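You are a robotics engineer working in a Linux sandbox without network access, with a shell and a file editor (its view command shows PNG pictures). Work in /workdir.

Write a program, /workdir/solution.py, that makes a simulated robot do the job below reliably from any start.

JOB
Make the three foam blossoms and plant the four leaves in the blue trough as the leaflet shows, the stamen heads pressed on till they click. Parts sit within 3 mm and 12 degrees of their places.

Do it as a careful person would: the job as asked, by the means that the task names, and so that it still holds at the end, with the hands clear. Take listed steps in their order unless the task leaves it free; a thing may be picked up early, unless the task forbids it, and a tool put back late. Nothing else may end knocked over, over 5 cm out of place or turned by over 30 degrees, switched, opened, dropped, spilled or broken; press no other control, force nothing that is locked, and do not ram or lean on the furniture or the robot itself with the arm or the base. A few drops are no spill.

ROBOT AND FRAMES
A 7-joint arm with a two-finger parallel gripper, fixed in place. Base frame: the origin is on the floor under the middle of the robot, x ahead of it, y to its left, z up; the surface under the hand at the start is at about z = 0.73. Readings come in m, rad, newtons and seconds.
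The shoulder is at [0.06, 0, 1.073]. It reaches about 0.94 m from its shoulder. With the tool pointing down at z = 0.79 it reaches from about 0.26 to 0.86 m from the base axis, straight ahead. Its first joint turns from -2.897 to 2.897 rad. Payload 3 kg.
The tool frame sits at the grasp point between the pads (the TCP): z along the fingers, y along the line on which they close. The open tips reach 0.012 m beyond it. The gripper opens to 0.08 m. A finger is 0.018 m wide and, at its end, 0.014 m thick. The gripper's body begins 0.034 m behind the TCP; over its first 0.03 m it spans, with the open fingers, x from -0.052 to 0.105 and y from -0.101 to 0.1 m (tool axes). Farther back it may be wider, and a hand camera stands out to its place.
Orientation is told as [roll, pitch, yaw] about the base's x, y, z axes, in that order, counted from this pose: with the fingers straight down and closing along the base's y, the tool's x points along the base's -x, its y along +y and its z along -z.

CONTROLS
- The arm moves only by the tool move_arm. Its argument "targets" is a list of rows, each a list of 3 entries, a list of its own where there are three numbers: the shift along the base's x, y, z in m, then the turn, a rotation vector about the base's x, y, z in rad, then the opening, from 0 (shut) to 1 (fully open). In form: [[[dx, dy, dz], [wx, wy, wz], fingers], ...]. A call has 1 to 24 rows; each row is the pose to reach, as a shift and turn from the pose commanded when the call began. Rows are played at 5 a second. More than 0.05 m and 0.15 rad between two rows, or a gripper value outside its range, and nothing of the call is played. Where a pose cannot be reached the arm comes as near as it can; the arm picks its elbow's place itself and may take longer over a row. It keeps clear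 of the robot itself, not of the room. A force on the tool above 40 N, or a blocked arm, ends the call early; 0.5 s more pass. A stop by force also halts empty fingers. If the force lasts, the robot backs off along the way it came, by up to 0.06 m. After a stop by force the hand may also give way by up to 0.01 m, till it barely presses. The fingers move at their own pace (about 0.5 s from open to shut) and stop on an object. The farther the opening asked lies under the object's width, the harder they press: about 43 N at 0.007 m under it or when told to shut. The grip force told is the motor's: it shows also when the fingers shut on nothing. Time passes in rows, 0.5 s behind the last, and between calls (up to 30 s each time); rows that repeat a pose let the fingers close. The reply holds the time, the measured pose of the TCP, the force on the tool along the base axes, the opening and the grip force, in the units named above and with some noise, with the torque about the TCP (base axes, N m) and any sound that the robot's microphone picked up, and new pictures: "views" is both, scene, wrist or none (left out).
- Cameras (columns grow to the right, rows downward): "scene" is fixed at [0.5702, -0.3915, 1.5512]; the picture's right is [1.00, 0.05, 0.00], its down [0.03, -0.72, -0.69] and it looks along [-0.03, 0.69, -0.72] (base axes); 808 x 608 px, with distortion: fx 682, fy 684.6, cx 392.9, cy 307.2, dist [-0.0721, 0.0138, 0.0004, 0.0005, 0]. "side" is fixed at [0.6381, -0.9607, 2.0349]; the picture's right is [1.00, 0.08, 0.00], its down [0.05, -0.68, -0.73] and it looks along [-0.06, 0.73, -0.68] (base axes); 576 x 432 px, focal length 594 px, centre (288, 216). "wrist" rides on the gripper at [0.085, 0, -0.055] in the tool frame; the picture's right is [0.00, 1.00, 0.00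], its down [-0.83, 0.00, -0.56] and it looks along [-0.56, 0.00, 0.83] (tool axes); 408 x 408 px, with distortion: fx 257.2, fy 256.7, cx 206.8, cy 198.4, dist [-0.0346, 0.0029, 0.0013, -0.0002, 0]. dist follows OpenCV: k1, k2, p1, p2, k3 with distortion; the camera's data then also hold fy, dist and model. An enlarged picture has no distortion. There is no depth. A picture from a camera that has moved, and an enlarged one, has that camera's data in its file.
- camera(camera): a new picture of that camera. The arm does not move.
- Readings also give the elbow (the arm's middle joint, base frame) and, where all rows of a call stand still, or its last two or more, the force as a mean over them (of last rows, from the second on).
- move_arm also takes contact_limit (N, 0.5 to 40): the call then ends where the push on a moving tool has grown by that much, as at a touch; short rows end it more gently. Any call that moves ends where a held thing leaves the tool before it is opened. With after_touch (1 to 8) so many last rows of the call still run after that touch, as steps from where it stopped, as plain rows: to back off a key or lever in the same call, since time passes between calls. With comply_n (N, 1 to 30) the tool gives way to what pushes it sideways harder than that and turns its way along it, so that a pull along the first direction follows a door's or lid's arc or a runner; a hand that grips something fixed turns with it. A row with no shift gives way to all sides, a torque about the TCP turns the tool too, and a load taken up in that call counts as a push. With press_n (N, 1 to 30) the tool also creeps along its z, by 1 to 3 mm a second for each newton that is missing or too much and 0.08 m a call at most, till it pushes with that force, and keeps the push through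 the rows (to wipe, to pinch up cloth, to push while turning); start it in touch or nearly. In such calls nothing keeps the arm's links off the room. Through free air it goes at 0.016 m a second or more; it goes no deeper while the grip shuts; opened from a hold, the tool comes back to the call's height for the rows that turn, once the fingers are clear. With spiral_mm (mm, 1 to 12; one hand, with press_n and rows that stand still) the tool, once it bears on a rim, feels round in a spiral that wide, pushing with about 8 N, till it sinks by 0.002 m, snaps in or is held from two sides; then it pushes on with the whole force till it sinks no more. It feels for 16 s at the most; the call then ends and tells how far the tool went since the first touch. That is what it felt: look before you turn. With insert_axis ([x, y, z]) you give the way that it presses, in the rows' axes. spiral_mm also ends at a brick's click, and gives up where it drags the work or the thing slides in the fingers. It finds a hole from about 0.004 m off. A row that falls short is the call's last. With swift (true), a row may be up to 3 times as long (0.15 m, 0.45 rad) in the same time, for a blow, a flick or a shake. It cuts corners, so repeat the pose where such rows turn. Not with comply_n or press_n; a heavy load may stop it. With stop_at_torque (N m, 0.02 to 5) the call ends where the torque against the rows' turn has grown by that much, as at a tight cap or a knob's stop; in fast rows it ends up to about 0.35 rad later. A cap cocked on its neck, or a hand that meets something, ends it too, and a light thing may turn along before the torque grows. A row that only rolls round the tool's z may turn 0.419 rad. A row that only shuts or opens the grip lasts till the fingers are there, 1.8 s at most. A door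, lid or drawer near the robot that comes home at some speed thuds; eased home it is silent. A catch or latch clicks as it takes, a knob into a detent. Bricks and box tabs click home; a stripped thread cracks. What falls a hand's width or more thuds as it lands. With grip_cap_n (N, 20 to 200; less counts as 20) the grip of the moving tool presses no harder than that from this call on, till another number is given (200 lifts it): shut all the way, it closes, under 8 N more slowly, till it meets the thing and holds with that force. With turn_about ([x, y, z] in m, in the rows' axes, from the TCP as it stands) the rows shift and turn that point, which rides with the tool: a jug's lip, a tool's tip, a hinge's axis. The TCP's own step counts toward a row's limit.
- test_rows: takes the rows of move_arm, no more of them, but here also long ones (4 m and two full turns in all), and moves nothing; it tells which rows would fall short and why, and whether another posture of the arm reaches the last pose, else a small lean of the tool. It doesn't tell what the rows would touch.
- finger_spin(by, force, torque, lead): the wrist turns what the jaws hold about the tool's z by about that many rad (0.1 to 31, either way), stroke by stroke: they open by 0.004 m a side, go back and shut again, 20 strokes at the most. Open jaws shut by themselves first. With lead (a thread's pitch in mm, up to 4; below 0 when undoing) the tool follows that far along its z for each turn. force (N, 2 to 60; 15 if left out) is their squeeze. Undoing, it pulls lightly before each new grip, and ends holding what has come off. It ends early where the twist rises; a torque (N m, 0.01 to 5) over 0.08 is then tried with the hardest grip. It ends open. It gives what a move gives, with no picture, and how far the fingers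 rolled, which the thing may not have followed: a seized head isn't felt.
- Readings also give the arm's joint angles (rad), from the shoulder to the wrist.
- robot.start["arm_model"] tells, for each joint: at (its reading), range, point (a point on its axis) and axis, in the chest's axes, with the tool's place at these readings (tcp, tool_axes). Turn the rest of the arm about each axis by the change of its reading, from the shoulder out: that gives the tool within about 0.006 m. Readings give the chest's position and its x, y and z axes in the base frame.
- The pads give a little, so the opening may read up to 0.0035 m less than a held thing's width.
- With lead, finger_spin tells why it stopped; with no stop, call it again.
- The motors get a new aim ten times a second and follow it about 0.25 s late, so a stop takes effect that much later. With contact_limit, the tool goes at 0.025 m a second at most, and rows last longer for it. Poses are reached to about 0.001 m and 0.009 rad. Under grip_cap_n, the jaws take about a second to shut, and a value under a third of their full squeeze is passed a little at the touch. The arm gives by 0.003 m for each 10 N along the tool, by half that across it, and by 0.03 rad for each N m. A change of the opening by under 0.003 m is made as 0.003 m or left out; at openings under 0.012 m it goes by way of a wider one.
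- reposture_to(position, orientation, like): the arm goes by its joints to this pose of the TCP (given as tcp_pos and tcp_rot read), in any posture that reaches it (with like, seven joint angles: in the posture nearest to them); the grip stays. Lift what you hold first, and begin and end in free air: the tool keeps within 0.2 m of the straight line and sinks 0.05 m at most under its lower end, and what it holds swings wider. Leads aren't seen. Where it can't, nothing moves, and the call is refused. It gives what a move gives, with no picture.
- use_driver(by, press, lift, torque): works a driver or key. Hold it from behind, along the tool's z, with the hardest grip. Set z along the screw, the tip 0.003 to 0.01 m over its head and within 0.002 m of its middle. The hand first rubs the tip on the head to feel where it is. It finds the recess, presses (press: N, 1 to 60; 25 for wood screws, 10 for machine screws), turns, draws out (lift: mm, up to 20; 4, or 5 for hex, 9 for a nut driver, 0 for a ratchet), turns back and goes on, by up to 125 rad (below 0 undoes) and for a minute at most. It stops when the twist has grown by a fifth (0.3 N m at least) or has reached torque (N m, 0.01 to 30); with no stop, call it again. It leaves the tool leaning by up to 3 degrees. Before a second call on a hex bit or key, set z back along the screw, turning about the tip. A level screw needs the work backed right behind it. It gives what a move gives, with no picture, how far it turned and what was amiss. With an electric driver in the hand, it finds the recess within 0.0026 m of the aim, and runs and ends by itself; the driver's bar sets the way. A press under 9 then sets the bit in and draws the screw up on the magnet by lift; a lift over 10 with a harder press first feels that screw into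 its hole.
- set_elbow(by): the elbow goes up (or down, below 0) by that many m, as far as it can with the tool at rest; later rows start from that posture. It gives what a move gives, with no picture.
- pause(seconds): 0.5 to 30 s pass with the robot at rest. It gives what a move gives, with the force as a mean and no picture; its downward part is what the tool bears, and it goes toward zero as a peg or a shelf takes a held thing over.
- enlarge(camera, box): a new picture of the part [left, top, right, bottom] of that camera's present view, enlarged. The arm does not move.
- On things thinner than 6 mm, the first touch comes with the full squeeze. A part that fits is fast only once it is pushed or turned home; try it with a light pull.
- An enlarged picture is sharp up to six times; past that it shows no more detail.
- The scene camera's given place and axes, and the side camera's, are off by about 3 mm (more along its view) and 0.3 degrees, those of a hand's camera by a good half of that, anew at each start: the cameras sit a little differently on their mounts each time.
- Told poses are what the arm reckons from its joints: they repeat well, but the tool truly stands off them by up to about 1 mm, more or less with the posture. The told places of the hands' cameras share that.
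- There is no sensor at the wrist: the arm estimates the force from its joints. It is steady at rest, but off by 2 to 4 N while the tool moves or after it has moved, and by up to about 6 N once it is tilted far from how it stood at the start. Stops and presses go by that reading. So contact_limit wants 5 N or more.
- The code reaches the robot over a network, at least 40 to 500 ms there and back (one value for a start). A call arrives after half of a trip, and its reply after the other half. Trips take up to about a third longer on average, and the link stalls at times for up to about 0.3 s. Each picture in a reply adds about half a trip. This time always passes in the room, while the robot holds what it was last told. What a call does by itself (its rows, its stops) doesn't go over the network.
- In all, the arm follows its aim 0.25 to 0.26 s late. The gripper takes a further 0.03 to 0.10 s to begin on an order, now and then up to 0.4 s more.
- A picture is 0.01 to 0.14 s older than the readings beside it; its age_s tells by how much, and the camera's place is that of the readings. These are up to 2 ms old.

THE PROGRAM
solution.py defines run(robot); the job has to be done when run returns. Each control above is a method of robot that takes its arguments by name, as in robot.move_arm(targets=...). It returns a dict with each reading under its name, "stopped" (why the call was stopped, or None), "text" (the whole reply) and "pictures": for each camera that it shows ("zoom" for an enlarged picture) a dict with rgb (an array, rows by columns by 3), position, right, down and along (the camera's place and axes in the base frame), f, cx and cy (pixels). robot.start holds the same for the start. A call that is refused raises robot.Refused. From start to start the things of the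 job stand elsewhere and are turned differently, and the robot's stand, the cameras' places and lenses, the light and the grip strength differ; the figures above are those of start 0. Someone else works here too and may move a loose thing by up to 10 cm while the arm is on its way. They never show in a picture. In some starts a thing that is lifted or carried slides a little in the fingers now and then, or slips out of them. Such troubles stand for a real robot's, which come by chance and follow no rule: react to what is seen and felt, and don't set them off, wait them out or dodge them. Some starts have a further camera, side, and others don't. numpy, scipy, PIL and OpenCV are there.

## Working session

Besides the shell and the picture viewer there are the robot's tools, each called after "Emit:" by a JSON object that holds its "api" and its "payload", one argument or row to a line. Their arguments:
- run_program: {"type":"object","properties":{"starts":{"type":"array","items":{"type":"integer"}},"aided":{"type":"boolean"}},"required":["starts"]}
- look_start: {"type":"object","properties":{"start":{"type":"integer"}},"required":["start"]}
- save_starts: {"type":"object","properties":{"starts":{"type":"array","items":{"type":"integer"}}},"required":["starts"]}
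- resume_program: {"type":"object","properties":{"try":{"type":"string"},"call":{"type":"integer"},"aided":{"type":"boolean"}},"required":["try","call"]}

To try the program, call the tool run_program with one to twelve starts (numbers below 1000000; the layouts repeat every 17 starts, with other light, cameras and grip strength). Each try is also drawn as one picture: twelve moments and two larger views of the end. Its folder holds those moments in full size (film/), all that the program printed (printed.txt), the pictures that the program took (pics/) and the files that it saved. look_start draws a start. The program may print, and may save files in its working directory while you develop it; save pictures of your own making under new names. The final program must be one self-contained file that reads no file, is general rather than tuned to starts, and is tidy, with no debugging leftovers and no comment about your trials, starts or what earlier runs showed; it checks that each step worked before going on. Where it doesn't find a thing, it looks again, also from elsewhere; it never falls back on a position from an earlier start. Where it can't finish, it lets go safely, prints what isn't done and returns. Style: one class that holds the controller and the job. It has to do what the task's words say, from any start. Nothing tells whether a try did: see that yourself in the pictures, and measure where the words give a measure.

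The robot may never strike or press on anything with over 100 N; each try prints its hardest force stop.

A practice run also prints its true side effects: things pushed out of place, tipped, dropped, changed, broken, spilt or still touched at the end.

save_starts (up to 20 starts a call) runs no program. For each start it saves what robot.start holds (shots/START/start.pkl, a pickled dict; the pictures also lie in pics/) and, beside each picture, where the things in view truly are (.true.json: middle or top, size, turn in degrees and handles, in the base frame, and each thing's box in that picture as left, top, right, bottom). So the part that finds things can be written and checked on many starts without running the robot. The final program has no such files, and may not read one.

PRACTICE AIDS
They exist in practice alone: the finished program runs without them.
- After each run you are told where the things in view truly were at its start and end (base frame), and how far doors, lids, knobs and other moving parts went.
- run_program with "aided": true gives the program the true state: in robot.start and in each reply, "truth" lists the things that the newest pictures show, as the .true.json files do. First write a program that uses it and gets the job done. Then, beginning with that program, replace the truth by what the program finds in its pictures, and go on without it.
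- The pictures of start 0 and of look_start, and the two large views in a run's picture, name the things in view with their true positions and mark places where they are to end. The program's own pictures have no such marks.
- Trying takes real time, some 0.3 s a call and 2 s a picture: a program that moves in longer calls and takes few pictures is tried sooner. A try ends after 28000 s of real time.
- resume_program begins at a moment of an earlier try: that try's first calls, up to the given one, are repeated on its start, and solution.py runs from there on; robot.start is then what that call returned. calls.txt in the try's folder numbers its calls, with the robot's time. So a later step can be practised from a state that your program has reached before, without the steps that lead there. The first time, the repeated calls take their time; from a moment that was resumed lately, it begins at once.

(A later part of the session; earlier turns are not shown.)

```bash
cd /workdir && cat src/j_grasp.py src/q_job.py
```

```text
# ---------------------------------------------------------------- ways to hold the parts (mm and degrees)

PAD, SIGHT_TO_PADS = box_corners(FINGER[0])[:, ::2], unit([-85, 0, 63])


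def pinches(sides, leans, pasts, lows):
    """Tool poses in a part's frame that close across its axis, each with the camera on either hand: coming from a
    side, leaning so far off the axis, the pads reaching so far past the axis and so low along it."""
    side, lean, past, low = [a.ravel() for a in np.meshgrid(sides, leans, pasts, lows)]
    tools, rounds = np.tile(np.eye(4), (2, len(side), 1, 1))
    tools[:, :3, :3] = Rotation.from_rotvec(np.outer(np.radians(lean), [0, 1, 0])).as_matrix() @ POINTING_DOWN[:3, :3]
    tools[:, :3:2, 3] = np.column_stack([-past, low]) * MM - (tools[:, :3:2, :3:2] @ PAD.T).min(2)
    rounds[:, :3, :3] = Rotation.from_rotvec(np.outer(np.radians(side), UP)).as_matrix()
    return np.concatenate([rounds @ tools, rounds @ tools @ spin(180)])


def grasp_set(tools, cost, width, grip, spread):
    """Grasps of a place that wide, with the opening that holds it and the one with which the hand comes and goes."""
    return [Record(tools=tools, cost=cost + np.zeros(len(tools)), width=width * MM, grip=grip * MM, spread=spread * MM,
                   askew=np.eye(4))]


def shank_grasps(span, width, grip, spread, lows):
    """Grasps of a round shank between two heights; the more of it lies on the pads, the better."""
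    tools = pinches(0, range(0, 181, 10), (2.2, 3.4, 4.8, 8), lows)
    axis = carried(inverse(tools), np.outer(np.arange(*span, 0.5) * MM, UP))
    axis[..., 1] = 7 * MM
    covered = (np.clip(-box_gap(axis, FINGER[0]) / (4 * MM), 0, 1) ** 2).sum(1) / 2
    tools, cost = tools[covered > 0.7], 5 / (0.7 + covered[covered > 0.7])
    return [grasp_set(spin(side) @ tools, cost, width, grip, spread)[0] for side in range(0, 360, 10)]


def stalk_grasps():
    """Grasps of the leaf's shank with which the fingers keep off the blade even as they sink into the foam."""
    grasps = joined(shank_grasps((0, 17), 12, 0, 21, (-17, -14, -11, -9.6, -8.4, -7.2, -5, -3, 1, 3, 6)))
    points = mesh([blade("leaf")], 1).points
    root = points[np.abs(points[:, 0] - 7.5 * MM) < 2.6 * MM]
    gaps = [points_gap(tools, 6.3 * MM, 0.012, root) for tools in np.array_split(grasps.tools, 50)]
    return [chosen(grasps, np.concatenate(gaps) > 0)]


def brush_grasps():
    """Grasps of the stamen head's brush with which the camera sees it from the side, and so how it leans."""
    grasps = joined(shank_grasps((11, 23), 17, 0, 25, (0, 3, 6, 9, 11)))
    aside = np.degrees(np.arccos(np.abs(grasps.tools[:, 2, :3] @ SIGHT_TO_PADS)))
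    return rated(grasps, np.where(aside > 20, (np.maximum(0, 60 - aside) / 25) ** 2, np.inf))


def blade_grasps():
    """Grasps of the leaf by the faces of its blade, from all round."""
    tools = [pose(np.array([radius, 0, height]) * MM) @ turn([0, -np.radians(slope), 0]) @ spin(side)
             @ turn([np.pi / 2, 0, 0]) @ pose(UP * (past * MM - PAD_TIP)) @ spin(flip)
             for radius, height, slope in ((17, 19, 23), (27, 22.5, 16), (37, 24.5, 8)) for side in range(0, 360, 10)
             for past in (-2, 2) for flip in (0, 180)]
    return grasp_set(np.array(tools), 1, 1.5, 0, 16)


def rough_grasps(points, T):
    """Pinches at any slant with the widest of a part's points on the pads: good enough to move it where there is room."""
    turns = np.array([spin(yaw) @ POINTING_DOWN @ turn([roll, pitch, 0]) for yaw in range(0, 360, 10)
                      for roll in np.linspace(-0.36, 0.36, 7) for pitch in np.linspace(-0.75, 0.75, 11)])
    tools = inverse(pose(axes=T[:3, :3])) @ turns
    local = points @ tools[:, :3, :3]
    ends = [np.average(local, 1, np.exp(side * local[..., 1:2] / (0.4 * MM)) * np.ones(3)) for side in (-1, 1)]
    span, middle = np.abs(ends[1] - ends[0]) / MM, (ends[0] + ends[1]) / 2
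    skew, grasps = np.hypot(span[:, 0], span[:, 2]) / span[:, 1], []
    for aside in (-6, -3, 0, 3, 6):
        for past in (1.5, 2.5, 4, 6):
            margin = np.minimum(PAD_HALF / MM - abs(aside) - span[:, 0] / 2, past - span[:, 2] / 2)
            good = (margin > 0) & (skew < 0.5)
            placed = tools[good]
            placed[:, :3, 3] = np.einsum("nij,nj->ni", placed[:, :3, :3], middle[good] + [aside * MM, 0, past * MM - PAD_TIP])
            width = span[good, 1] + 0.8
            grasps += grasp_set(placed, 4 * skew[good] + 3 / (1 + margin[good]), width, 0.86 * width, width + 6)
    return joined(grasps)


def slanted(grasps, rolls, yaws):
    """The grasps with the pads set askew and the fingers opened just enough: the part comes into line as they close."""
    pivot, skewed = pose(UP * 0.008), []
    for roll, yaw in [(roll, yaw) for roll in rolls for yaw in yaws]:
        width = grasps.width + 0.016 * np.hypot(roll, yaw) ** 1.3 * np.where(grasps.width < 3 * MM, 1.8, 1)
        askew = pivot @ turn([roll, 0, yaw]) @ inverse(pivot)
        skewed.append(Record(tools=grasps.tools @ askew, askew=askew, grip=grasps.grip, width=width, spread=width + 6 * MM,
                             cost=grasps.cost + 1 + 3 * np.hypot(roll, yaw)))
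    return joined(skewed)


def makeshift_grasps(part):
    """Sets of grasps, each less sure than the last, for a part that is hard to get at."""
    if part.kind != "leaf":
        yield rough_grasps(MODELS[part.kind].hull, part.pose)
        return
    yield slanted(GRASPS["leaf"], (-0.4, 0, 0.4), (-0.4, 0, 0.4))
    yield slanted(joined(blade_grasps()), np.linspace(-0.5, 0.5, 11), np.linspace(-0.8, 0.8, 9))
    points = mesh([blade("leaf")], 1).points
    yield joined([rough_grasps(spread_out(points[np.abs(points[:, 0] - radius * MM) < 4 * MM], 40), part.pose)
                  for radius in (17, 23, 29, 36)])


def rim_grasps(side, low, width, grip, aside=0.0):
    """Grasps of a layer by its rim: upright, and, for one that lies on its face, from its back."""
    grasps = []
    for lean, height in [(lean, low - lean / 12) for lean in (0, 9, 18, 27)] + [(180, -5), (168, -7), (156, -8)]:
        past = (PAD_HALF * abs(np.cos(np.radians(lean))) + 0.006 * np.sin(np.radians(lean))) / MM
        tools = np.concatenate([pinches(np.arange(5) * 72 + side + half, lean, past + sign * aside, height + up)
                                for half, sign in ((0, -1), (180, 1)) for up in (0, 1.5)])
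        for roll in (0, -9, 9):
            cost = (min(lean, 180 - lean) / 22) ** 2 + abs(roll) / 8 + 0.1 * (tools[:, 2, 3] - tools[:, 2, 3].min()) / MM
            grasps += grasp_set(tools @ pose(UP * 0.005) @ turn([np.radians(roll), 0, 0]) @ pose(UP * -0.005), cost,
                                width, grip, 1.05 * width + 10)
    return grasps


def joined(grasps):
    return Record(**{name: np.concatenate([np.resize(getattr(each, name), (len(each.tools), *shape)) for each in grasps])
                     for name, shape in dict(tools=(4, 4), askew=(4, 4), cost=(), width=(), grip=(), spread=()).items()})


def chosen(grasps, index):
    return Record(**{name: values[index] for name, values in vars(grasps).items()})


def rated(grasps, cost):
    """The grasps with a further cost, less those for which it is endless."""
    return chosen(Record(**{**vars(grasps), "cost": grasps.cost + cost}), np.isfinite(cost))


def clear_of(kind, grasps):
    """Those grasps with which the fingers keep off the rest of the part as they come and as they close."""
    points, gaps = spread_out(MODELS[kind].points, 200), [[]]
    for first in range(0, len(grasps.cost), 500):
        some = chosen(grasps, slice(first, first + 500))
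        closed = np.maximum(some.width + 2 * MM, 5.5 * MM)
        gaps.append(np.min([points_gap(some.tools @ pose(UP * -back), some.spread if back else closed, some.spread, points)
                            for back in (0, 0.012, 0.024)], 0))
    gap = np.concatenate(gaps)
    return rated(grasps, np.where(gap > 0, np.maximum(0, 1 - gap / MM), np.inf))


GRASPS = dict(
    calyx=joined(rim_grasps(0, 3.2, 32.6, 26.5, 1)), large=joined(rim_grasps(90, 4, 56.5, 47)),
    medium=joined(rim_grasps(90, 6, 47, 39)), small=joined(rim_grasps(90, 7, 38.3, 31)),
    leaf=clear_of("leaf", joined(stalk_grasps() + blade_grasps())),
    head=brush_grasps())


def lean_cost(arm, tools):
    """A first, quick rating of the tool's poses: upright is best; out of reach or in the table won't do."""
    cost, index = np.full(len(tools), np.inf), np.flatnonzero((tools[:, 2, 2] < 0) & within_reach(arm, tools))
    ends = carried(tools[index], np.array([(-PAD_HALF, 0, PAD_TIP), (PAD_HALF, 0, PAD_TIP), (0.1, 0, -0.05)]))
    index = index[room_gap(ends).min(1) > 0]
    cost[index] = (np.degrees(np.arccos(np.minimum(-tools[index, 2, 2], 1))) / 60) ** 2
    return cost


def backed_off(tools, share=1.0):
    """The poses drawn back along the fingers: twice as far if these lie low, as then a leaf's blade may rest on them."""
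    out = np.array(tools)
    out[..., :3, 3] -= out[..., :3, 2] * share * APPROACH * (1 + (out[..., 2:3, 2] > -0.5))
    return out


def crowding_cost(tools, spread, fixed, loose):
    """Rates the room that the open hand has at the poses, and on its way out along the fingers."""
    cost = np.zeros(len(tools))
    for share, wanted in ((0, 0.5), (0.17, 2.5), (0.5, 4), (1, 6)):
        left = np.flatnonzero(np.isfinite(cost))
        for index in np.array_split(left, len(left) // 2000 + 1):
            out = backed_off(tools[index], share)
            gap, brush = hand_gap(out, spread[index], fixed) / MM, nearby_gap(out, spread[index], loose) / MM
            cost[index] += np.where((gap > 0.3) & (brush > -5),
                                    np.maximum(0, 1 - gap / wanted) + np.maximum(0, 1 - brush / 3) ** 2, np.inf)
    return cost


# ---------------------------------------------------------------- where the parts go

APPROACH, HOVER, HEAD_HEIGHT = 35 * MM, 9 * MM, 24.7 * MM
LANE = boxes((-150, 150, 50, 160, -60, 100))[0]
# Where to try for a hole or a pin, one after another: along the camera's sight and across it.
TRIES = np.array([(0, 0), (1, 0), (0.3, 1.3), (0.3, -1.3), (-1.3, 0), (2.3, 0)]) * MM
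SEATS = dict(calyx=0, large=11.9, medium=18.5, small=25.3, head=32.5)
# How high over its seat a part may be let go (mm), the best first.
RELEASES = dict(leaf=(0,), calyx=(1.5, 4, 7), large=(3, 6, 9), medium=(3, 6, 9), small=(3, 6, 8), head=(1.6,))
# How a part may be laid down, and what that costs. A layer let go on its edge drops on its back.
RESTS = dict(leaf=[(turn([side * np.radians(tilt), 0, 0]) @ spin(side * roll), cost) for side in (-1, 1)
                   for tilt, roll, cost in ((90, 20, 0), (90, 5, 2), (110, 10, 3), (130, 10, 4), (65, 15, 3))],
             head=[(turn([0, 1.48, 0]) @ spin(roll), 0) for roll in range(0, 360, 20)],
             **dict.fromkeys(LAYERS, [(np.eye(4), 0)] + [(turn([0, tilt, 0]) @ spin(roll), 2 + 2 * tilt)
                                                         for tilt in (0.9, 1.25, 1.5) for roll in range(0, 72, 18)]))


def make_slots():
    """The places of all parts, in the leaflet's order. The left leaf is the last, as its hole is the best stand."""
    slots = [Record(kind="leaf", name=f"leaf {k + 1}", mouth=0.0,
                    pose=pose(np.r_[HOLES[k], 0] * MM) @ spin(LEAF_HEADINGS[k])) for k in (3, 2, 1, 0)]
    return slots + [Record(kind=kind, name=f"{NAMES[kind]} of blossom {k + 1}", mouth=(z + PIN_LENGTH) * MM,
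                           pose=pose(np.array([x, y, z + SEATS[kind]]) * MM) @ spin(LAYER_HEADINGS.get(kind, 0)))
                    for kind in SEATS for k, (x, y, z) in enumerate(STEMS)]


def make_target(T, cost, role, mouth):
    """A pose in which to let a part go, the way out from there, and how far along it the part comes to the mouth."""
    return Record(pose=T, cost=cost, role=role, rise=max(0.0, mouth - T[2, 3]), way=UP if role == "rest" else T[:3, 2])


def is_at(kind, T, place):
    """Whether a part is near enough to its place; a stamen head may still be waiting to be pressed on."""
    tilt, twist = tilt_and_twist(kind, T, place)
    return distance(T, place) < (3.2 if kind == "head" else 2.2) * MM and np.hypot(tilt, 1.3 * twist) < 10.5


def home_targets(slot, trough):
    mouth = slot.mouth + (LEAF_PIN if slot.kind == "leaf" else 0)
    return [make_target(shifted(trough @ slot.pose, UP * height * MM) @ spin(yaw), 0.4 * k, "home", mouth)
            for k, height in enumerate(RELEASES[slot.kind]) for yaw in range(0, 360, max(20, SYMMETRY[slot.kind]))]


def stand_targets(trough):
    """A leaf stuck into a hole, if need be leaning; best turned so that it can be taken again from above."""
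    targets, above = [], pinches(180, 0, 3.6, 6)
    for place in (pose(np.r_[hole, 0] * MM) @ spin(yaw) for hole in HOLES for yaw in range(0, 360, 20)):
        cramped = hand_gap(place @ above, 0.021, STEM_POINTS).max() < 3 * MM
        targets += [make_target(trough @ place @ turn(bearing(side * 110 + 90) * np.radians(tilt)),
                                2 + 3 * cramped + (tilt / 10) ** 2, "stand", LEAF_PIN)
                    for tilt, side in [(0, 1)] + [(tilt, side) for tilt in (5, 9, 12, 16) for side in (-1, 1)]]
    return targets


def pairings(targets, grasps, pairs):
    """For numbered pairs of a target and a grasp: the tool's poses, and how far a leaf must stay out of a stand
    for the pads to clear the soil."""
    target, grasp = np.divmod(pairs, len(grasps.cost))
    tools = targets.poses[target] @ grasps.tools[grasp]
    lowest = tools[:, 2, 3] + PAD_TIP * tools[:, 2, 2] - np.abs(tools[:, 2, :2]) @ [PAD_HALF, 0.017]
    lifts = np.maximum(0.5 * MM, MM - lowest) * targets.stands[target]
    tools[:, :3, 3] += lifts[:, None] * targets.poses[target, :3, 2]
    return tools, lifts


def rest_targets(part, spots):
    """The part laid down at the spots, in a handy way or else as it lies now."""
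    targets = []
    for rest, cost in RESTS[part.kind] + [(pose(axes=part.pose[:3, :3]), 6)]:
        points = apply(rest, MODELS[part.kind].hull)
        resting = shifted(rest, -np.r_[points[:, :2].mean(0), points[:, 2].min()])
        targets += [make_target(pose(spot + UP * drop * MM) @ spin(yaw) @ resting, 15 + cost + 0.3 * k + drop / 2, "rest", -1)
                    for k, spot in enumerate(spots) for yaw in range(0, 360, 60) for drop in (1.2, 5)]
    return targets

    # ------------------------------------------------------------ planning

    def free_spots(self, near):
        """A few clear places on the mat, away from all that is tall, and in easy reach."""
        spots = np.array([(x, y, MAT[2, 1]) for x in np.arange(-0.37, 0.34, 0.02) for y in np.arange(-0.14, 0.09, 0.02)])
        spots, points = spots[support_height(spots) == MAT[2, 1]], np.concatenate([EDGES, self.things()])
        low, tall = [cKDTree(some[:, :2]).query(spots[:, :2])[0] for some in (points, points[points[:, 2] > -0.01])]
        reach = np.linalg.norm((spots - self.arm.points[0])[:, :2], axis=1)
        cost = (np.maximum(0, 0.05 - low) * 100 + np.maximum(0, 0.11 - tall) * 40 + np.maximum(0.08, np.abs(reach - 0.58)) * 12
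                + np.linalg.norm(spots - near, axis=1))
        best = []
        for _ in range(3):
            best.append(spots[cost.argmin()])
            cost += np.linalg.norm(spots - best[-1], axis=1) < 0.07
        return best

    def targets(self, slot, part):
        """The poses in which the part might be let go: in its place, or where it can be taken better."""
        others = cKDTree(np.concatenate([self.fixed_points(), self.loose_points(part)]))
        aside = part.rests + (stand_targets(self.trough) if part.kind == "leaf" else [])
        aside = [target for target in aside if others.query(part_points(part, target.pose))[0].min() > 0.008]
        return aside + (home_targets(slot, self.trough) if slot.name else [])

    def reach_costs(self, tools):
        """Postures for the poses, and their costs; the hand must also get away from there, upwards and backwards."""
        postures, cost = self.best_postures(tools, self.things())
        for away in (shifted(tools, UP * 0.045), backed_off(tools)):
            after, reached = solve(self.arm, away, postures, 10)
            cost += np.where(reached & (np.abs(after - postures).max(1) < 0.6), strain(self.arm, after) / 2, np.inf)
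        return postures, cost

    def best_placing(self, part, grasps, targets):
        """The cheapest pair of a grasp and a target, with the arm's postures for taking and for setting down."""
        count, best = len(grasps.cost), Record(cost=np.inf)
        table = Record(poses=np.array([each.pose for each in targets]), stands=np.array([each.role == "stand" for each in targets]))
        cost = np.add.outer([target.cost for target in targets], grasps.cost).ravel()
        for first in range(0, len(cost), 20000):
            pairs = np.arange(first, min(first + 20000, len(cost)))
            tools, lifts = pairings(table, grasps, pairs)
            cost[pairs] += lean_cost(self.arm, tools) + np.where(lifts < 0.0105, 0.04 * (lifts / MM) ** 2, np.inf)
        order, fixed, loose = np.flatnonzero(np.isfinite(cost)), self.fixed_points(), self.loose_points(part)
        first, taking = np.tile(self.posture, (count, 1)), np.full(count, 0 if part is self.held else np.nan)
        for batch in np.array_split(order[np.argsort(cost[order])], len(order) // 150 + 1):
            if not len(batch) or cost[batch[0]] > best.cost - 0.8:
                break
            batch = batch[~np.isinf(taking[batch % count])]
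            cost[batch] += crowding_cost(pairings(table, grasps, batch)[0], grasps.spread[batch % count], fixed, loose)
            batch = batch[np.argsort(cost[batch])[:min(50, np.sum(cost[batch] < best.cost))]]
            if not len(batch):
                continue
            new = np.unique(batch[np.isnan(taking[batch % count])] % count)
            if len(new):
                first[new], taking[new] = self.reach_costs(part.pose @ grasps.tools[new])
            tools, lifts = pairings(table, grasps, batch)
            last, setting = self.reach_costs(tools)
            total = cost[batch] + taking[batch % count] + setting
            if total.min() < best.cost:
                k = total.argmin()
                target, grasp = Record(**vars(targets[batch[k] // count])), batch[k] % count
                target.pose, target.rise = shifted(target.pose, target.way * lifts[k]), target.rise - lifts[k]
                best = Record(cost=total[k], grasp=chosen(grasps, grasp), target=target, first=first[grasp], last=last[k])
        return best if best.cost < np.inf else None

    def possible(self, part, grasps):
        """Those of the grasps for which there is room."""
        lift = UP * np.clip(-room_gap(apply(part.pose, MODELS[part.kind].vertices)).min(), -MM, MM)
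        grasps = rated(grasps, lean_cost(self.arm, shifted(part.pose, lift) @ grasps.tools))
        return rated(grasps, crowding_cost(shifted(part.pose, lift) @ grasps.tools, grasps.spread, self.fixed_points(),
                                           self.loose_points(part)))

    def plan(self, part, slot):
        """The grasp that takes the part farthest towards its place. After setbacks, chance has a say."""
        part.rests = rest_targets(part, self.free_spots(middle_of(part)))
        targets, whim = self.targets(slot, part), self.random.normal(size=(3, 3)) * min(1.2, 0.4 * self.setbacks(part))
        grasps = self.possible(part, GRASPS[part.kind])
        placing = self.best_placing(part, rated(grasps, np.sum(grasps.tools[:, :3, :3] * whim, (1, 2))), targets)
        for grasps in makeshift_grasps(part) if not placing else []:
            grasps = self.possible(part, grasps)
            grasps = rated(grasps, np.sum(grasps.tools[:, :3, :3] * whim, (1, 2)))
            if part.kind == "leaf":
                grasps = clear_of("leaf", grasps)
            placing = self.best_placing(part, chosen(grasps, np.argsort(grasps.cost)[:600]),
                                        [target for target in targets if target.role == "rest"])
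            if placing:
                break
        if not placing:
            raise Trouble(f"no way to take the {NAMES[part.kind]}")
        return placing

    def setbacks(self, part):
        return sum(np.linalg.norm(point - middle_of(part)) < 0.03 for point in self.awkward)
```

```bash
cd /workdir && cat src/b_kit.py src/c_view.py src/d_fit.py src/h_parts.py dbg.py ev.sh seg.sh
```

```text
# ---------------------------------------------------------------- the kit (mm)
# The trough's frame: origin in the middle of the soil, x along it to the right, y towards the leaflet.

HOLES = ((-125, -30), (-45, -30), (45, -30), (125, -30))
LEAF_HEADINGS = (-145, -105, -75, -35)
STEMS = ((-95, 22, 30), (0, 22, 48), (95, 22, 30))
PIN_LENGTH, LEAF_PIN = 40.3, 16 * MM
LAYERS = ("calyx", "large", "medium", "small")
NAMES = dict(leaf="leaf", calyx="calyx", large="large petal layer", medium="medium petal layer",
             small="small petal layer", head="stamen head")
LAYER_HEADINGS = dict(calyx=0, large=0, medium=36, small=0)
HUBS = dict(calyx=(7.55, 11.8), large=(6.2, 7.2), medium=(6.2, 7.2), small=(6.2, 7.2))
# A blade: its thickness, its cupping, and along its rib the radius, the height and the half width.
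BLADES = dict(
    calyx=(0.6, 0.19, [(5.3, 9.7, 3.5), (7.1, 9.8, 4.5), (8.9, 9.7, 4.7), (11.2, 9.4, 4.0), (13.6, 9.0, 2.7),
                       (15.3, 8.6, 1.5), (16.5, 8.3, 0.6), (17.1, 8.1, 0.1)]),
    large=(0.95, 0.1, [(5.0, 1.3, 2.5), (9.3, 1.3, 6.5), (13.6, 1.8, 8.3), (19.2, 3.2, 10.1), (24.4, 5.8, 10.6),
                       (27.6, 8.7, 8.4), (29.3, 11.1, 5.0), (30.0, 12.3, 0.6)]),
    medium=(0.95, 0.1, [(3.9, 0.9, 2.5), (8.0, 1.2, 5.3), (12.0, 1.9, 7.0), (17.1, 3.7, 8.8), (21.4, 6.9, 8.8),
                        (23.7, 10.3, 6.7), (24.5, 12.9, 4.1), (24.6, 14.2, 0.6)]),
    small=(0.95, 0.12, [(3.6, 1.1, 2.0), (7.2, 1.1, 4.3), (10.8, 2.0, 5.8), (15.0, 4.5, 7.3), (18.1, 8.2, 6.9),
                        (19.6, 11.5, 5.1), (20.0, 14.0, 3.2), (20.1, 15.2, 0.4)]),
    leaf=(0.8, 0.16, [(1.1, 9.5, 2.5), (8.3, 14.1, 9.1), (15.9, 17.8, 12.9), (26.6, 21.6, 13.6), (37.7, 23.8, 10.2),
                      (46.2, 24.4, 5.9), (51.9, 24.2, 2.3), (54.7, 24.0, 0.3)]))


def blade(kind, degrees=0):
    thickness, cupping, stations = BLADES[kind]
    radius, height, half = np.array(stations).T[:, :, None]
    slope = np.arctan2(np.gradient(height, axis=0), np.gradient(radius, axis=0))
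    across = np.array([-1, -0.5, 0, 0.5, 1, 1, 0.5, 0, -0.5, -1])
    lift = cupping * half * across ** 2 + np.repeat([0.5, -0.5], 5) * thickness
    points = np.dstack([radius - np.sin(slope) * lift, half * across, height + np.cos(slope) * lift])
    return surface(apply(spin(degrees), points), closed=True)


def part_mesh(kind):
    if kind == "leaf":
        return mesh([lathe([(0, -16), (1.55, -16), (3, -14), (3, 0), (6, 0), (6, 17), (4, 20), (0, 20)], sides=16),
                     blade(kind)], 1.5)
    if kind == "head":
        return mesh([lathe([(2.2, 1), (3.2, 0), (5.6, 0), (6.1, 0.5), (6.1, 8.2), (5.6, 10.9), (4.9, 10.9),
                            (7.6, 21), (7.2, 22.6), (3.6, 24), (0, 24.7)])], 1.0)
    radius, height = HUBS[kind]
    hub = lathe([(2.18, 0), (radius, 0), (radius, height), (2.18, height), (2.18, 0)])
    return mesh([hub] + [blade(kind, 72 * k) for k in range(5)], 1.5)


def trough_mesh():
    def outline(length, width, radius, z):
        return [(sx * (length - radius) + radius * np.cos(a), sy * (width - radius) + radius * np.sin(a), z)
                for k, (sx, sy) in enumerate([(1, 1), (-1, 1), (-1, -1), (1, -1)])
                for a in (np.linspace(0, 1, 5) + k) * np.pi / 2]
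    pieces = [surface([outline(147, 50, 12, -40), outline(147, 50, 12, 0), outline(142.8, 45.8, 7.9, 0)], closed=True),
              surface([outline(142.8, 45.8, 7.9, -0.01), outline(0.04, 0.04, 0.02, -0.01)], closed=True)]
    pieces += [lathe([(5.25, 0), (3.2, 0)], hole, 16) for hole in HOLES]
    return mesh(pieces + stem_pieces(), 3)


def stem_pieces():
    return [lathe([(2.9, 0), (2.9, z - 5), (5.6, z), (1.75, z), (1.75, z + PIN_LENGTH - 2), (0.4, z + PIN_LENGTH)],
                  (x, y), 12) for x, y, z in STEMS]


MODELS = {kind: part_mesh(kind) for kind in LAYERS + ("leaf", "head")}
MODELS.update(trough=trough_mesh(), stems=mesh(stem_pieces(), 1))


# ---------------------------------------------------------------- pictures

def make_view(picture):
    """A picture as a pinhole view, with its colours in Lab."""
    rgb = np.ascontiguousarray(picture["rgb"])
    focal = np.array([picture["f"], picture.get("fy", picture["f"])], float)
    centre = np.array([picture["cx"], picture["cy"]], float) - 0.5
    if "dist" in picture:
        matrix = np.array([[focal[0], 0, centre[0]], [0, focal[1], centre[1]], [0, 0, 1]])
        maps = cv2.initUndistortRectifyMap(matrix, np.array(picture["dist"], float), None, matrix,
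                                           rgb.shape[1::-1], cv2.CV_32FC1)
        rgb = cv2.remap(rgb, *maps, cv2.INTER_CUBIC, borderMode=cv2.BORDER_REPLICATE)
    axes = Rotation.from_matrix(np.column_stack([picture[k] for k in ("right", "down", "along")])).as_matrix()
    told = pose(picture["position"], axes)
    lab = cv2.cvtColor(cv2.GaussianBlur(rgb.astype(np.float32) / 255, (0, 0), 0.7), cv2.COLOR_RGB2Lab)
    return Record(rgb=rgb, lab=lab, focal=focal, centre=centre, told=told, eye=told, size=np.array(rgb.shape[1::-1]),
                  screens=[], covered=np.zeros(rgb.shape[:2], np.uint8))


def pixels(view, points, eye=None):
    eye = view.eye if eye is None else eye
    local = (np.asarray(points, float) - eye[:3, 3]) @ eye[:3, :3]
    return local[..., :2] / np.maximum(local[..., 2:], 1e-3) * view.focal + view.centre


def rays(view, uv):
    flat = (np.asarray(uv, float) - view.centre) / view.focal
    return unit(np.concatenate([flat, np.ones_like(flat[..., :1])], -1) @ view.eye[:3, :3].T)


def at_height(view, uv, z):
    ray = rays(view, uv)
    return view.eye[:3, 3] + ray * (z - view.eye[2, 3]) / np.minimum(ray[..., 2:], -1e-3)


def sample(image, uv):
    flat = np.asarray(uv, np.float32).reshape(-1, 2)
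    padded = np.resize(flat, (len(flat) // 512 + 1, 512, 2))
    values = cv2.remap(image, padded, None, cv2.INTER_LINEAR, borderMode=cv2.BORDER_REPLICATE)
    return values.reshape(-1, *image.shape[2:])[:len(flat)].reshape(*np.shape(uv)[:-1], *image.shape[2:])


def in_picture(view, uv, margin=2):
    return np.all((uv >= margin) & (uv <= view.size - 1 - margin), -1)


def in_sight(view, points):
    """Whether each point lies in the picture, with none of the view's screens (a pose and boxes) before it."""
    uv = pixels(view, points)
    seen = in_picture(view, uv) & (sample(view.covered, uv) == 0)
    for T, solids in view.screens:
        seen &= ~screened(apply(inverse(T), view.eye[:3, 3]), apply(inverse(T), points), solids)
    return seen


def silhouette(view, model, T):
    mask = np.zeros(view.rgb.shape[:2], np.uint8)
    uv = np.clip(pixels(view, apply(T, model.vertices)), -2000, 3000)
    for triangle in np.round(uv[model.faces] * 8).astype(np.int32):
        cv2.fillConvexPoly(mask, triangle, 1, shift=3)
    return mask


def contour(view, model, T):
    """The model's sample points that show as edges: their numbers, pixels and normals in the picture."""
    eye = apply(inverse(T), view.eye[:3, 3])
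    corners = model.vertices[model.faces] - eye
    facing = np.sum(model.normals * corners[:, 0], 1) < 0
    index = np.flatnonzero(model.sharp | (facing[model.beside[:, 0]] != facing[model.beside[:, 1]]))
    points = apply(T, model.points[index])
    uv, keep = pixels(view, points), in_sight(view, points)
    index, uv = index[keep], uv[keep]
    sight = model.points[index] - eye
    walls = np.cross(corners, np.roll(corners, 1, 1))
    volume = np.sum(walls[:, 0] * corners[:, 1], 1)
    weights = np.einsum("pk,fck->cpf", sight, walls / np.where(np.abs(volume) < 1e-18, 1e-18, volume)[:, None, None],
                        optimize=True)
    nearer = 1 + 0.5 * MM / np.linalg.norm(sight, axis=1, keepdims=True)
    hidden = np.any((weights.min(0) > 1e-4) & (weights.sum(0) > nearer), 1)
    index, uv = index[~hidden], uv[~hidden]
    along = unit(pixels(view, apply(T, model.points[index] + model.tangents[index] * 1e-4)) - uv)
    return index, uv, np.column_stack([along[:, 1], -along[:, 0]])


def nearest_edges(view, uv, normals, reach):
    """How far along each normal the best colour edge lies (pixels), and how strong it is."""
    reach = int(np.ceil(reach))
    steps = np.arange(-reach - 2, reach + 3)
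    line = uv[:, None] + steps[None, :, None] * normals[:, None]
    side = normals[:, None, ::-1] * [1.2, -1.2]
    colours = (sample(view.lab, line - side) + sample(view.lab, line) + sample(view.lab, line + side)) / 3
    slope = np.linalg.norm((colours[:, 2:] - colours[:, :-2]) * [0.7, 1, 1], axis=2)
    middle = slope[:, 1:-1]
    peaks = (middle >= slope[:, :-2]) & (middle >= slope[:, 2:])
    merit = peaks * np.sqrt(middle) * np.exp(-0.5 * (steps[2:-2] / (0.6 * reach)) ** 2)
    best, rows = merit.argmax(1), np.arange(len(uv))
    before, peak, after = slope[rows, best], slope[rows, best + 1], slope[rows, best + 2]
    fraction = 0.5 * (before - after) / np.minimum(before - 2 * peak + after, -1e-6)
    return best - reach + np.clip(fraction, -0.5, 0.5), peak * peaks[rows, best]


# ---------------------------------------------------------------- fitting models to pictures

def squashed(T, axis, share):
    """T with the thing squeezed by that share along the axis, about its own origin."""
    return pose(T[:3, 3], (np.eye(3) - share * np.outer(axis, axis)) @ T[:3, :3])


def edge_equations(view, model, T, reach):
    """For each edge point seen: the point, its pixel's gradient, the miss in pixels and a weight."""
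    index, uv, normals = contour(view, model, T)
    points = apply(T, model.points[index])
    if not len(index):
        return points, points, np.zeros(0), np.zeros(0), 1.0
    local = apply(inverse(view.eye), points)
    scaled = normals * view.focal / local[:, 2:]
    gradient = np.column_stack([scaled, -np.sum(scaled * local[:, :2], 1) / local[:, 2]]) @ view.eye[:3, :3].T
    reach = max(2.0, reach * view.focal[0] / np.median(local[:, 2]))
    miss, strength = nearest_edges(view, uv, normals, reach)
    return points, gradient, miss, np.clip((strength - 1) / 8, 0, 1), reach


def robust_step(jacobian, miss, weight, scale, stiffness, offset):
    """Least squares that discounts stray edges, with a pull of offset + step towards nil."""
    step = np.zeros(jacobian.shape[1])
    for widen in (4, 2, 1.4, 1, 1, 1):
        trust = jacobian.T * (weight / (1 + ((miss - jacobian @ step) / (scale * widen)) ** 2))
        step = np.linalg.solve(trust @ jacobian + np.diag(stiffness), trust @ miss - stiffness * offset)
    return step


def refine(model, T, views, reaches=(3, 2, 1.2, 0.7, 0.5), shift=5.0, tilt=20.0, twist=20.0, axis=UP, squash=0.0,
           squash_doubt=1e-5):
    """Moves the model till its contours lie on the pictures' edges. Doubts and reaches are in mm and degrees;
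    the shift's doubt may differ across and along the first view's line of sight."""
    doubt = np.r_[np.ones(3) * shift * MM, np.radians([tilt, tilt, twist]), squash_doubt]
    offset, sight = np.zeros(7), frame(apply(T, model.middle) - views[0].eye[:3, 3], views[0].eye[:3, 0])
    for reach in reaches:
        rows = []
        for view in views:
            points, gradient, miss, weight, span = edge_equations(view, model, squashed(T, axis, squash), reach * MM)
            arm = points - T[:3, 3]
            jacobian = np.column_stack([gradient @ sight, np.cross(arm, gradient), -(gradient @ axis) * (arm @ axis)])
            rows.append((jacobian, miss, weight * 0.2, np.full(len(miss), max(0.5, span / 5))))
        step = robust_step(*map(np.concatenate, zip(*rows)), doubt ** -2.0, offset)
        offset += step
        T, squash = nudged(T, np.r_[sight @ step[:3], step[3:6]]), squash + step[6]
    return Record(pose=T, squash=squash, fit=edge_fit(model, squashed(T, axis, squash), views))


def edge_fit(model, T, views):
    """The share of the model's contour that lies on an edge."""
    hits = []
    for view in views:
        _, _, miss, weight, span = edge_equations(view, model, T, 0.7 * MM)
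        hits.append((np.abs(miss) < 0.65 * span) * np.minimum(1, 3 * weight))
    hits = np.concatenate(hits)
    return float(hits.sum() / max(len(hits), 30))


# ---------------------------------------------------------------- telling parts from what they lie on

BACKDROP_TINTS = np.array([(0.2, -0.32), (0.06, 0.03), (0.23, -0.26), (-0.06, 0.04), (0.04, -0.03)])


def backdrop(view):
    """What each pixel would show without the parts: 0 hidden or unknown, 1 wood, 2 mat, 3 soil, 4 trough, 5 floor."""
    uv = np.dstack(np.meshgrid(*[np.arange(0.5, n, 2) for n in view.size]))
    eye, bench, mat, soil = view.eye[:3, 3], *[at_height(view, uv, box[2, 1]) for box in (BENCH, MAT, TROUGH)]
    label = np.where(bench[..., 1] < BENCH[1, 0], 5, 1)
    label[box_gap(mat, MAT) < 1e-6] = 2
    label[screened(eye, bench, ROOM[3:4] + [-MM, MM])] = 1
    to_trough = inverse(view.screens[1][0])
    label[screened(apply(to_trough, eye), apply(to_trough, bench), ROOM[2:3] + [-MM, MM])] = 4
    label[box_gap(apply(to_trough, soil) * [1, 1, 0] - 0.01 * UP, TROUGH) < -4.2 * MM] = 3
    for T, solids in (view.screens[-1], (np.eye(4), ROOM[4:])):
        label[screened(apply(inverse(T), eye), apply(inverse(T), bench), solids + [-3 * MM, 3 * MM])] = 0
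    label[np.abs(bench[..., 0] + 0.02) > 0.592] = 0
    return cv2.resize(label.astype(np.uint8), tuple(view.size), interpolation=cv2.INTER_NEAREST)


def hand_mask(view):
    mask, (T, solids) = np.zeros(view.rgb.shape[:2], np.uint8), view.screens[0]
    for box in solids[:2 * len(FINGER)] + [-2 * MM, 2 * MM]:
        cv2.fillConvexPoly(mask, cv2.convexHull(pixels(view, apply(T, box_corners(box))).astype(np.int32)), 1)
    return mask > 0


def tints(view):
    """Red and blue against green, as logarithms: these change little with shade."""
    logs = np.log(cv2.GaussianBlur(view.rgb.astype(np.float32), (0, 0), 0.9) + 6)
    return logs[..., ::2] - logs[..., 1:2]


def foreground(view, known):
    """The pixels that differ from the backdrop, and those of which nothing can be told, as at known things."""
    label, tint, green = backdrop(view), tints(view), view.rgb[..., 1].astype(np.float32)
    grain = np.linalg.norm(at_height(view, view.centre, MAT[2, 1]) - view.eye[:3, 3]) / view.focal[0] / MM
    blind = (label == 0) | hand_mask(view)
    for model, T in known:
        if in_picture(view, pixels(view, apply(T, model.vertices))).any():
            blind |= cv2.dilate(silhouette(view, model, T), disc(1.5 / grain)) > 0
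    odd, borders = np.full(label.shape, 9.0), np.zeros(label.shape)
    for k, usual in enumerate(BACKDROP_TINTS, 1):
        plain = (label == k) & (np.linalg.norm(tint - usual, axis=2) < 0.22) & ~blind
        typical = np.median(np.vstack([tint[plain], np.tile(usual, (200, 1))]), 0)
        way = typical - usual
        share = np.clip((tint - usual) @ way / (way @ way + 1e-6), 0.6 * (np.linalg.norm(way) < 0.09), 1)
        differs = np.linalg.norm(tint - usual - share[..., None] * way, axis=2)
        if k == 1:
            paler = cv2.morphologyEx(cv2.blur(view.rgb[..., 2], (3, 3)), cv2.MORPH_TOPHAT, disc(11 / grain)) > 18
            differs = np.where(view.rgb[..., 0] > 250, np.maximum(paler & (tint[..., 1] > -0.2), -0.36 - tint[..., 1]), differs)
        if k == 2 and plain.any():
            differs[green > 2.3 * np.median(green[plain])] = 1
        near = cv2.dilate((label == k).astype(np.uint8), disc(2.5 / grain)) > 0
        odd, borders = np.where(near, np.minimum(odd, differs), odd), borders + near
    mask = ((odd > np.where(borders > 1, 0.17, 0.12)) & ~blind).astype(np.uint8)
    mask = cv2.morphologyEx(mask, cv2.MORPH_OPEN, disc(0.7 / grain))
    return cv2.morphologyEx(mask, cv2.MORPH_CLOSE, disc(1.0 / grain)) > 0, blind


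def disc(radius):
    return cv2.getStructuringElement(cv2.MORPH_ELLIPSE, (2 * max(1, int(round(radius))) + 1,) * 2)


import pickle,sys,time,traceback,os
np.set_printoptions(precision=4,suppress=True,linewidth=170)
cv2.setNumThreads(1)
_log=open('log.txt','w'); _t0=time.time(); _n=[0]; _last={}
def log(*a): print(*a,file=_log,flush=True)
def desc(T): return 'xyz%s yaw%.1f tilt%.1f'%(np.round(T[:3,3]/MM,1),heading(T[:3,0]),angle(T[:3,2],UP))
def pack(v):
    d=dict(vars(v)); d.pop('lab'); d.pop('covered'); d['rgb']=cv2.imencode('.png',v.rgb)[1]; return d
def show(view,items,text=''):
    im=view.rgb[...,::-1].copy()
    for k,(m,T) in enumerate(items):
        for u in contour(view,m,T)[1]: cv2.circle(im,tuple(np.round(u*8).astype(int).tolist()),4,[(0,0,255),(255,0,255),(255,128,0)][k%3],-1,cv2.LINE_AA,3)
    _n[0]+=1; cv2.putText(im,'%d %s'%(_n[0],text),(2,16),0,.6,(255,255,255),2); cv2.imwrite('d%03d.jpg'%_n[0],im); pickle.dump((pack(view),[T for m,T in items]),open('d%03d.pkl'%_n[0],'wb')); return 'd%03d'%_n[0]
def state(f):
    r=f.reply; return '#%d t%.0f tcp%s ln%.0f w%.1f g%.1f F%s'%(f.robot.n,r['time_s'],np.round(f.tool[:3,3]/MM,1),angle(f.tool[:3,2],-UP),r['grip_width']/MM,r['finger_force'],np.round(f.world[:3,:3].T@r['wrist_force'],1))
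def wrap(name,after=None,before=None,failed=None):
    old=getattr(Florist,name)
    def new(self,*a,**k):
        t=time.process_time()
        if before: before(self,*a,**k)
        try: r=old(self,*a,**k)
        except Trouble as e:
            if not hasattr(e,'seen'): e.seen=1; log('  !!',name,e,'|',state(self),failed(self,*a) if failed else '')
            raise
        if after: after(self,r,time.process_time()-t,*a,**k)
        return r
    setattr(Florist,name,new)
_refine=refine
def refine(*a,**k):
    r=_refine(*a,**k); _last.setdefault('fits',[]).append(r); return r
def _snap(f,r,*a,**k): _last['view']=r; _last['fits']=[]
wrap('snap',_snap)
def bestfit(): return max(_last['fits'],key=lambda f:f.fit) if _last['fits'] else Record(fit=0,pose=np.eye(4),squash=0)
def showbest(kind,text):
    b=bestfit(); v=_last['view']; return 'fit%.2f n%d sq%.2f '%(b.fit,len(_last['fits']),b.squash)+show(v,[(MODELS[kind],squashed(b.pose,v.tool[:3,1],b.squash)),(MODELS['trough'],v.screens[1][0])],text)
wrap('plan',lambda f,r,t,part,slot: log(' plan %.1fs'%t,desc(part.pose),'->',r.target.role,desc(r.target.pose),'c%.1f'%r.cost,'G',np.round(r.grasp.tools[:3,3]/MM,1),'th%.0f ln%.0f w%.0f'%(angle(r.grasp.tools[:3,2],-UP),angle((part.pose@r.grasp.tools)[:3,2],-UP),r.grasp.width/MM)),failed=lambda f,p,s:desc(p.pose))
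def _held(f,r,t):
    p=f.held; log('  held moved%.1f'%(r/MM),np.round(p.in_hand[:3,3]/MM,1),desc(p.pose),showbest(p.kind,'held'),state(f))
wrap('study_held',_held,failed=lambda f:showbest(f.held.kind,'held?'))
wrap('take',failed=lambda f,p,pl:showbest(p.kind,'take?'))
def _sort(f,r,t,views,point,radius):
    L=[p for p in f.loose if in_picture(views[-1],pixels(views[-1],middle_of(p)))]
    if radius==0: [show(v,[(MODELS[p.kind],p.pose) for p in L if p.sure],'look') for v in views]; return
    log(' look%d %.1fs'%(len(views),t),np.round(point/MM),' '.join('%s%s%s'%(p.kind,'' if p.sure else '?',np.round(middle_of(p)[:2]/MM).astype(int)) for p in L),[show(v,[(MODELS[p.kind],p.pose) for p in L if p.sure],'look') for v in views])
wrap('sort_out',_sort)
wrap('survey',lambda f,r,t,*a: log('survey',{k:sum(p.kind==k and p.sure for p in f.loose) for k in COLOURS},'clues',sum(not p.sure for p in f.loose)))
wrap('find_leaflet',lambda f,r,t,v: log('leaflet',f.leaflet[0]/MM))
wrap('hover',lambda f,r,t,*a: log('  hover',r.role,desc(r.pose)))
wrap('lower',lambda f,r,t,T: log('  lower',r,state(f)))
wrap('press',lambda f,r,t,*a: log('  press',f.clicks,state(f)))
wrap('review',before=lambda f,slot: log(' review',slot.name,'#%d'%f.robot.n))
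wrap('go'); wrap('put'); wrap('carry'); wrap('look')
wrap('sits_well',lambda f,r,t,p,slot,*a: log('  SITS' if r else '  !! sits badly','d%.1f a%.1f/%.1f'%(distance(p.pose,f.trough@slot.pose)/MM,*tilt_and_twist(p.kind,p.pose,f.trough@slot.pose)),desc(p.pose),showbest(p.kind,'sits')))
wrap('pick_out',before=lambda f,slot: (log('== %s cpu%.0f real%.0f'%(slot.name,time.process_time(),time.time()-_t0),state(f)),save(f)))
wrap('recover',lambda f,r,t: log('  recovered',state(f)))
wrap('travel')
wrap('slack',lambda f,r,t,*a: log('  slack',np.round(r/MM,1),'fit%.2f'%bestfit().fit) if r is not None else log('  NO SLACK',np.round(bestfit().pose[:3,3]/MM,1),showbest('trough','slack')))
wrap('follow_trough',lambda f,r,t: log('  TROUGH',desc(f.trough)))
class Counted:
    def __init__(s,robot,n=0,start=None): s.r,s.n,s.Refused=robot,n,robot.Refused; s.start=start or robot.start
    def __getattr__(s,name):
        def call(**k):
            s.n+=1
            try: r=getattr(s.r,name)(**k)
            except s.Refused as e: log('    REFUSED',s.n,name,e,'from',np.array(getattr(s,'q',[])),'to',np.array(k.get('like',[])),np.array(k.get('position',[]))); raise
            if 'joint angles' in r: s.q=r['joint angles']
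            if 'heard' in r['text']: log('    SOUND',s.n,[l for l in r['text'].split('\n') if 'heard' in l])
            if r.get('stopped'): log('    stop',s.n,r['stopped'][:90])
            return r
        return call
def save(f):
    d={k:v for k,v in vars(f).items() if k not in('robot','lens')}; d['reply']=None
    pickle.dump(d,open('s%04d.pkl'%f.robot.n,'wb'))
def restore(robot,run,n):
    st=pickle.load(open('/workdir/runs/%s/start.pkl'%run,'rb'))
    f=Florist(Counted(robot,n,st)); vars(f).update(pickle.load(open('/workdir/runs/%s/s%04d.pkl'%(run,n),'rb'))); f.note(f.robot.pause(seconds=.5)); pickle.dump(st,open('start.pkl','wb')); return f
def fresh(robot):
    st=dict(robot.start); st['pictures']={'wrist':st['pictures']['wrist'],'scene':None}; pickle.dump(st,open('start.pkl','wb')); return Florist(Counted(robot))
def carry_on(f,kinds=("leaf","lane",*LAYERS,"head","leaf")):
    try:
        for kind in kinds: f.clear_lane() if kind=="lane" else f.complete(kind)
    except (Trouble,Missing) as e: log('GAVE UP',e); print('GAVE UP',e)
    f.step(.04)
    log('END',len(f.planted),state(f)); print('planted',len(f.planted))
# events per slot: ev.sh RUN
python3 - "$@" <<'P'
import sys,re
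for run in sys.argv[1:]:
    out=[];cur=None;rev=False
    for l in open('runs/%s/log.txt'%run):
        if l.startswith('=='):
            n=re.sub(r' cpu.*','',l[3:].strip()); n=n.replace(' petal layer','').replace(' of blossom ','').replace('stamen ','').replace(' ',''); rev=False
            if n!=cur: out.append(' '+n[:2]+n[-1]+'#'+re.search(r'#(\d+)',l)[1]+':'); cur=n
            else: out.append(',')
        elif l.startswith(' review'): rev=True
        elif l.startswith(' plan'): out.append({'home':'H','stand':'S','rest':'R'}[re.search(r'-> (\w+)',l)[1]])
        elif 'hover' in l and '!!' not in l: out.append(l.split()[1][0])
        elif 'lower False' in l: out.append('m')
        elif l.startswith('  press'): out.append('P')
        elif 'snap' in l: out.append('!')
        elif 'SITS' in l:
            d,t,w=map(float,re.search(r'd([\d.]+) a([\d.]+)/([\d.]+)',l).groups())
            out.append(('.' if rev else '=')+('%.1f/%.0f/%.0f'%(d,t,w) if d>2 or t>7.5 or w>4 else ''))
        elif 'sits badly' in l: out.append('(%sbad '%('rev ' if rev else '')+re.search(r' d([\d.]+ a[\d.]+/\d+)',l)[1]+')')
        elif '!!' in l: out.append('['+re.sub(r'the (leaf|calyx|stamen head|\w+ petal layer)','',' '.join(l.split('|')[0].split()[2:])).strip()[:16]+']')
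        elif 'TROUGH' in l: out.append('T')
        elif 'thud' in l: out.append('*')
        elif 'REFUSED' in l: out.append('?')
        elif l.startswith('survey'): out.append('V')
        elif l.startswith('GAVE') or l.startswith('END'): out.append(' '+l.strip()[:14])
    s=''.join(out); s=re.sub(r' \w+#\d+:Hh=(P!|!P)?(?=[ .])',lambda m:' +',s)
    print(run,s)
P
# seg.sh RUN fromcall nlines
awk -v n=$2 '{ if (!on && $1=="==" && match($0,/#[0-9]+/) && substr($0,RSTART+1,RLENGTH-1)+0>=n) on=1; if (on) print }' runs/$1/log.txt | grep -v '^ look\|^  hover\|^  recovered' | sed -e 's/ cpu[0-9]* real[0-9]*//; s/  */ /g; s/\[ /[/g; s/stopped in row//; s/; the commanded.*//; s/the force on the tool changed by as much as was asked/touch/; s/ t[0-9]* tcp\[[^]]*\]//; s/ sq-*0.00//' | head -${3:-40} | cut -c1-170
```

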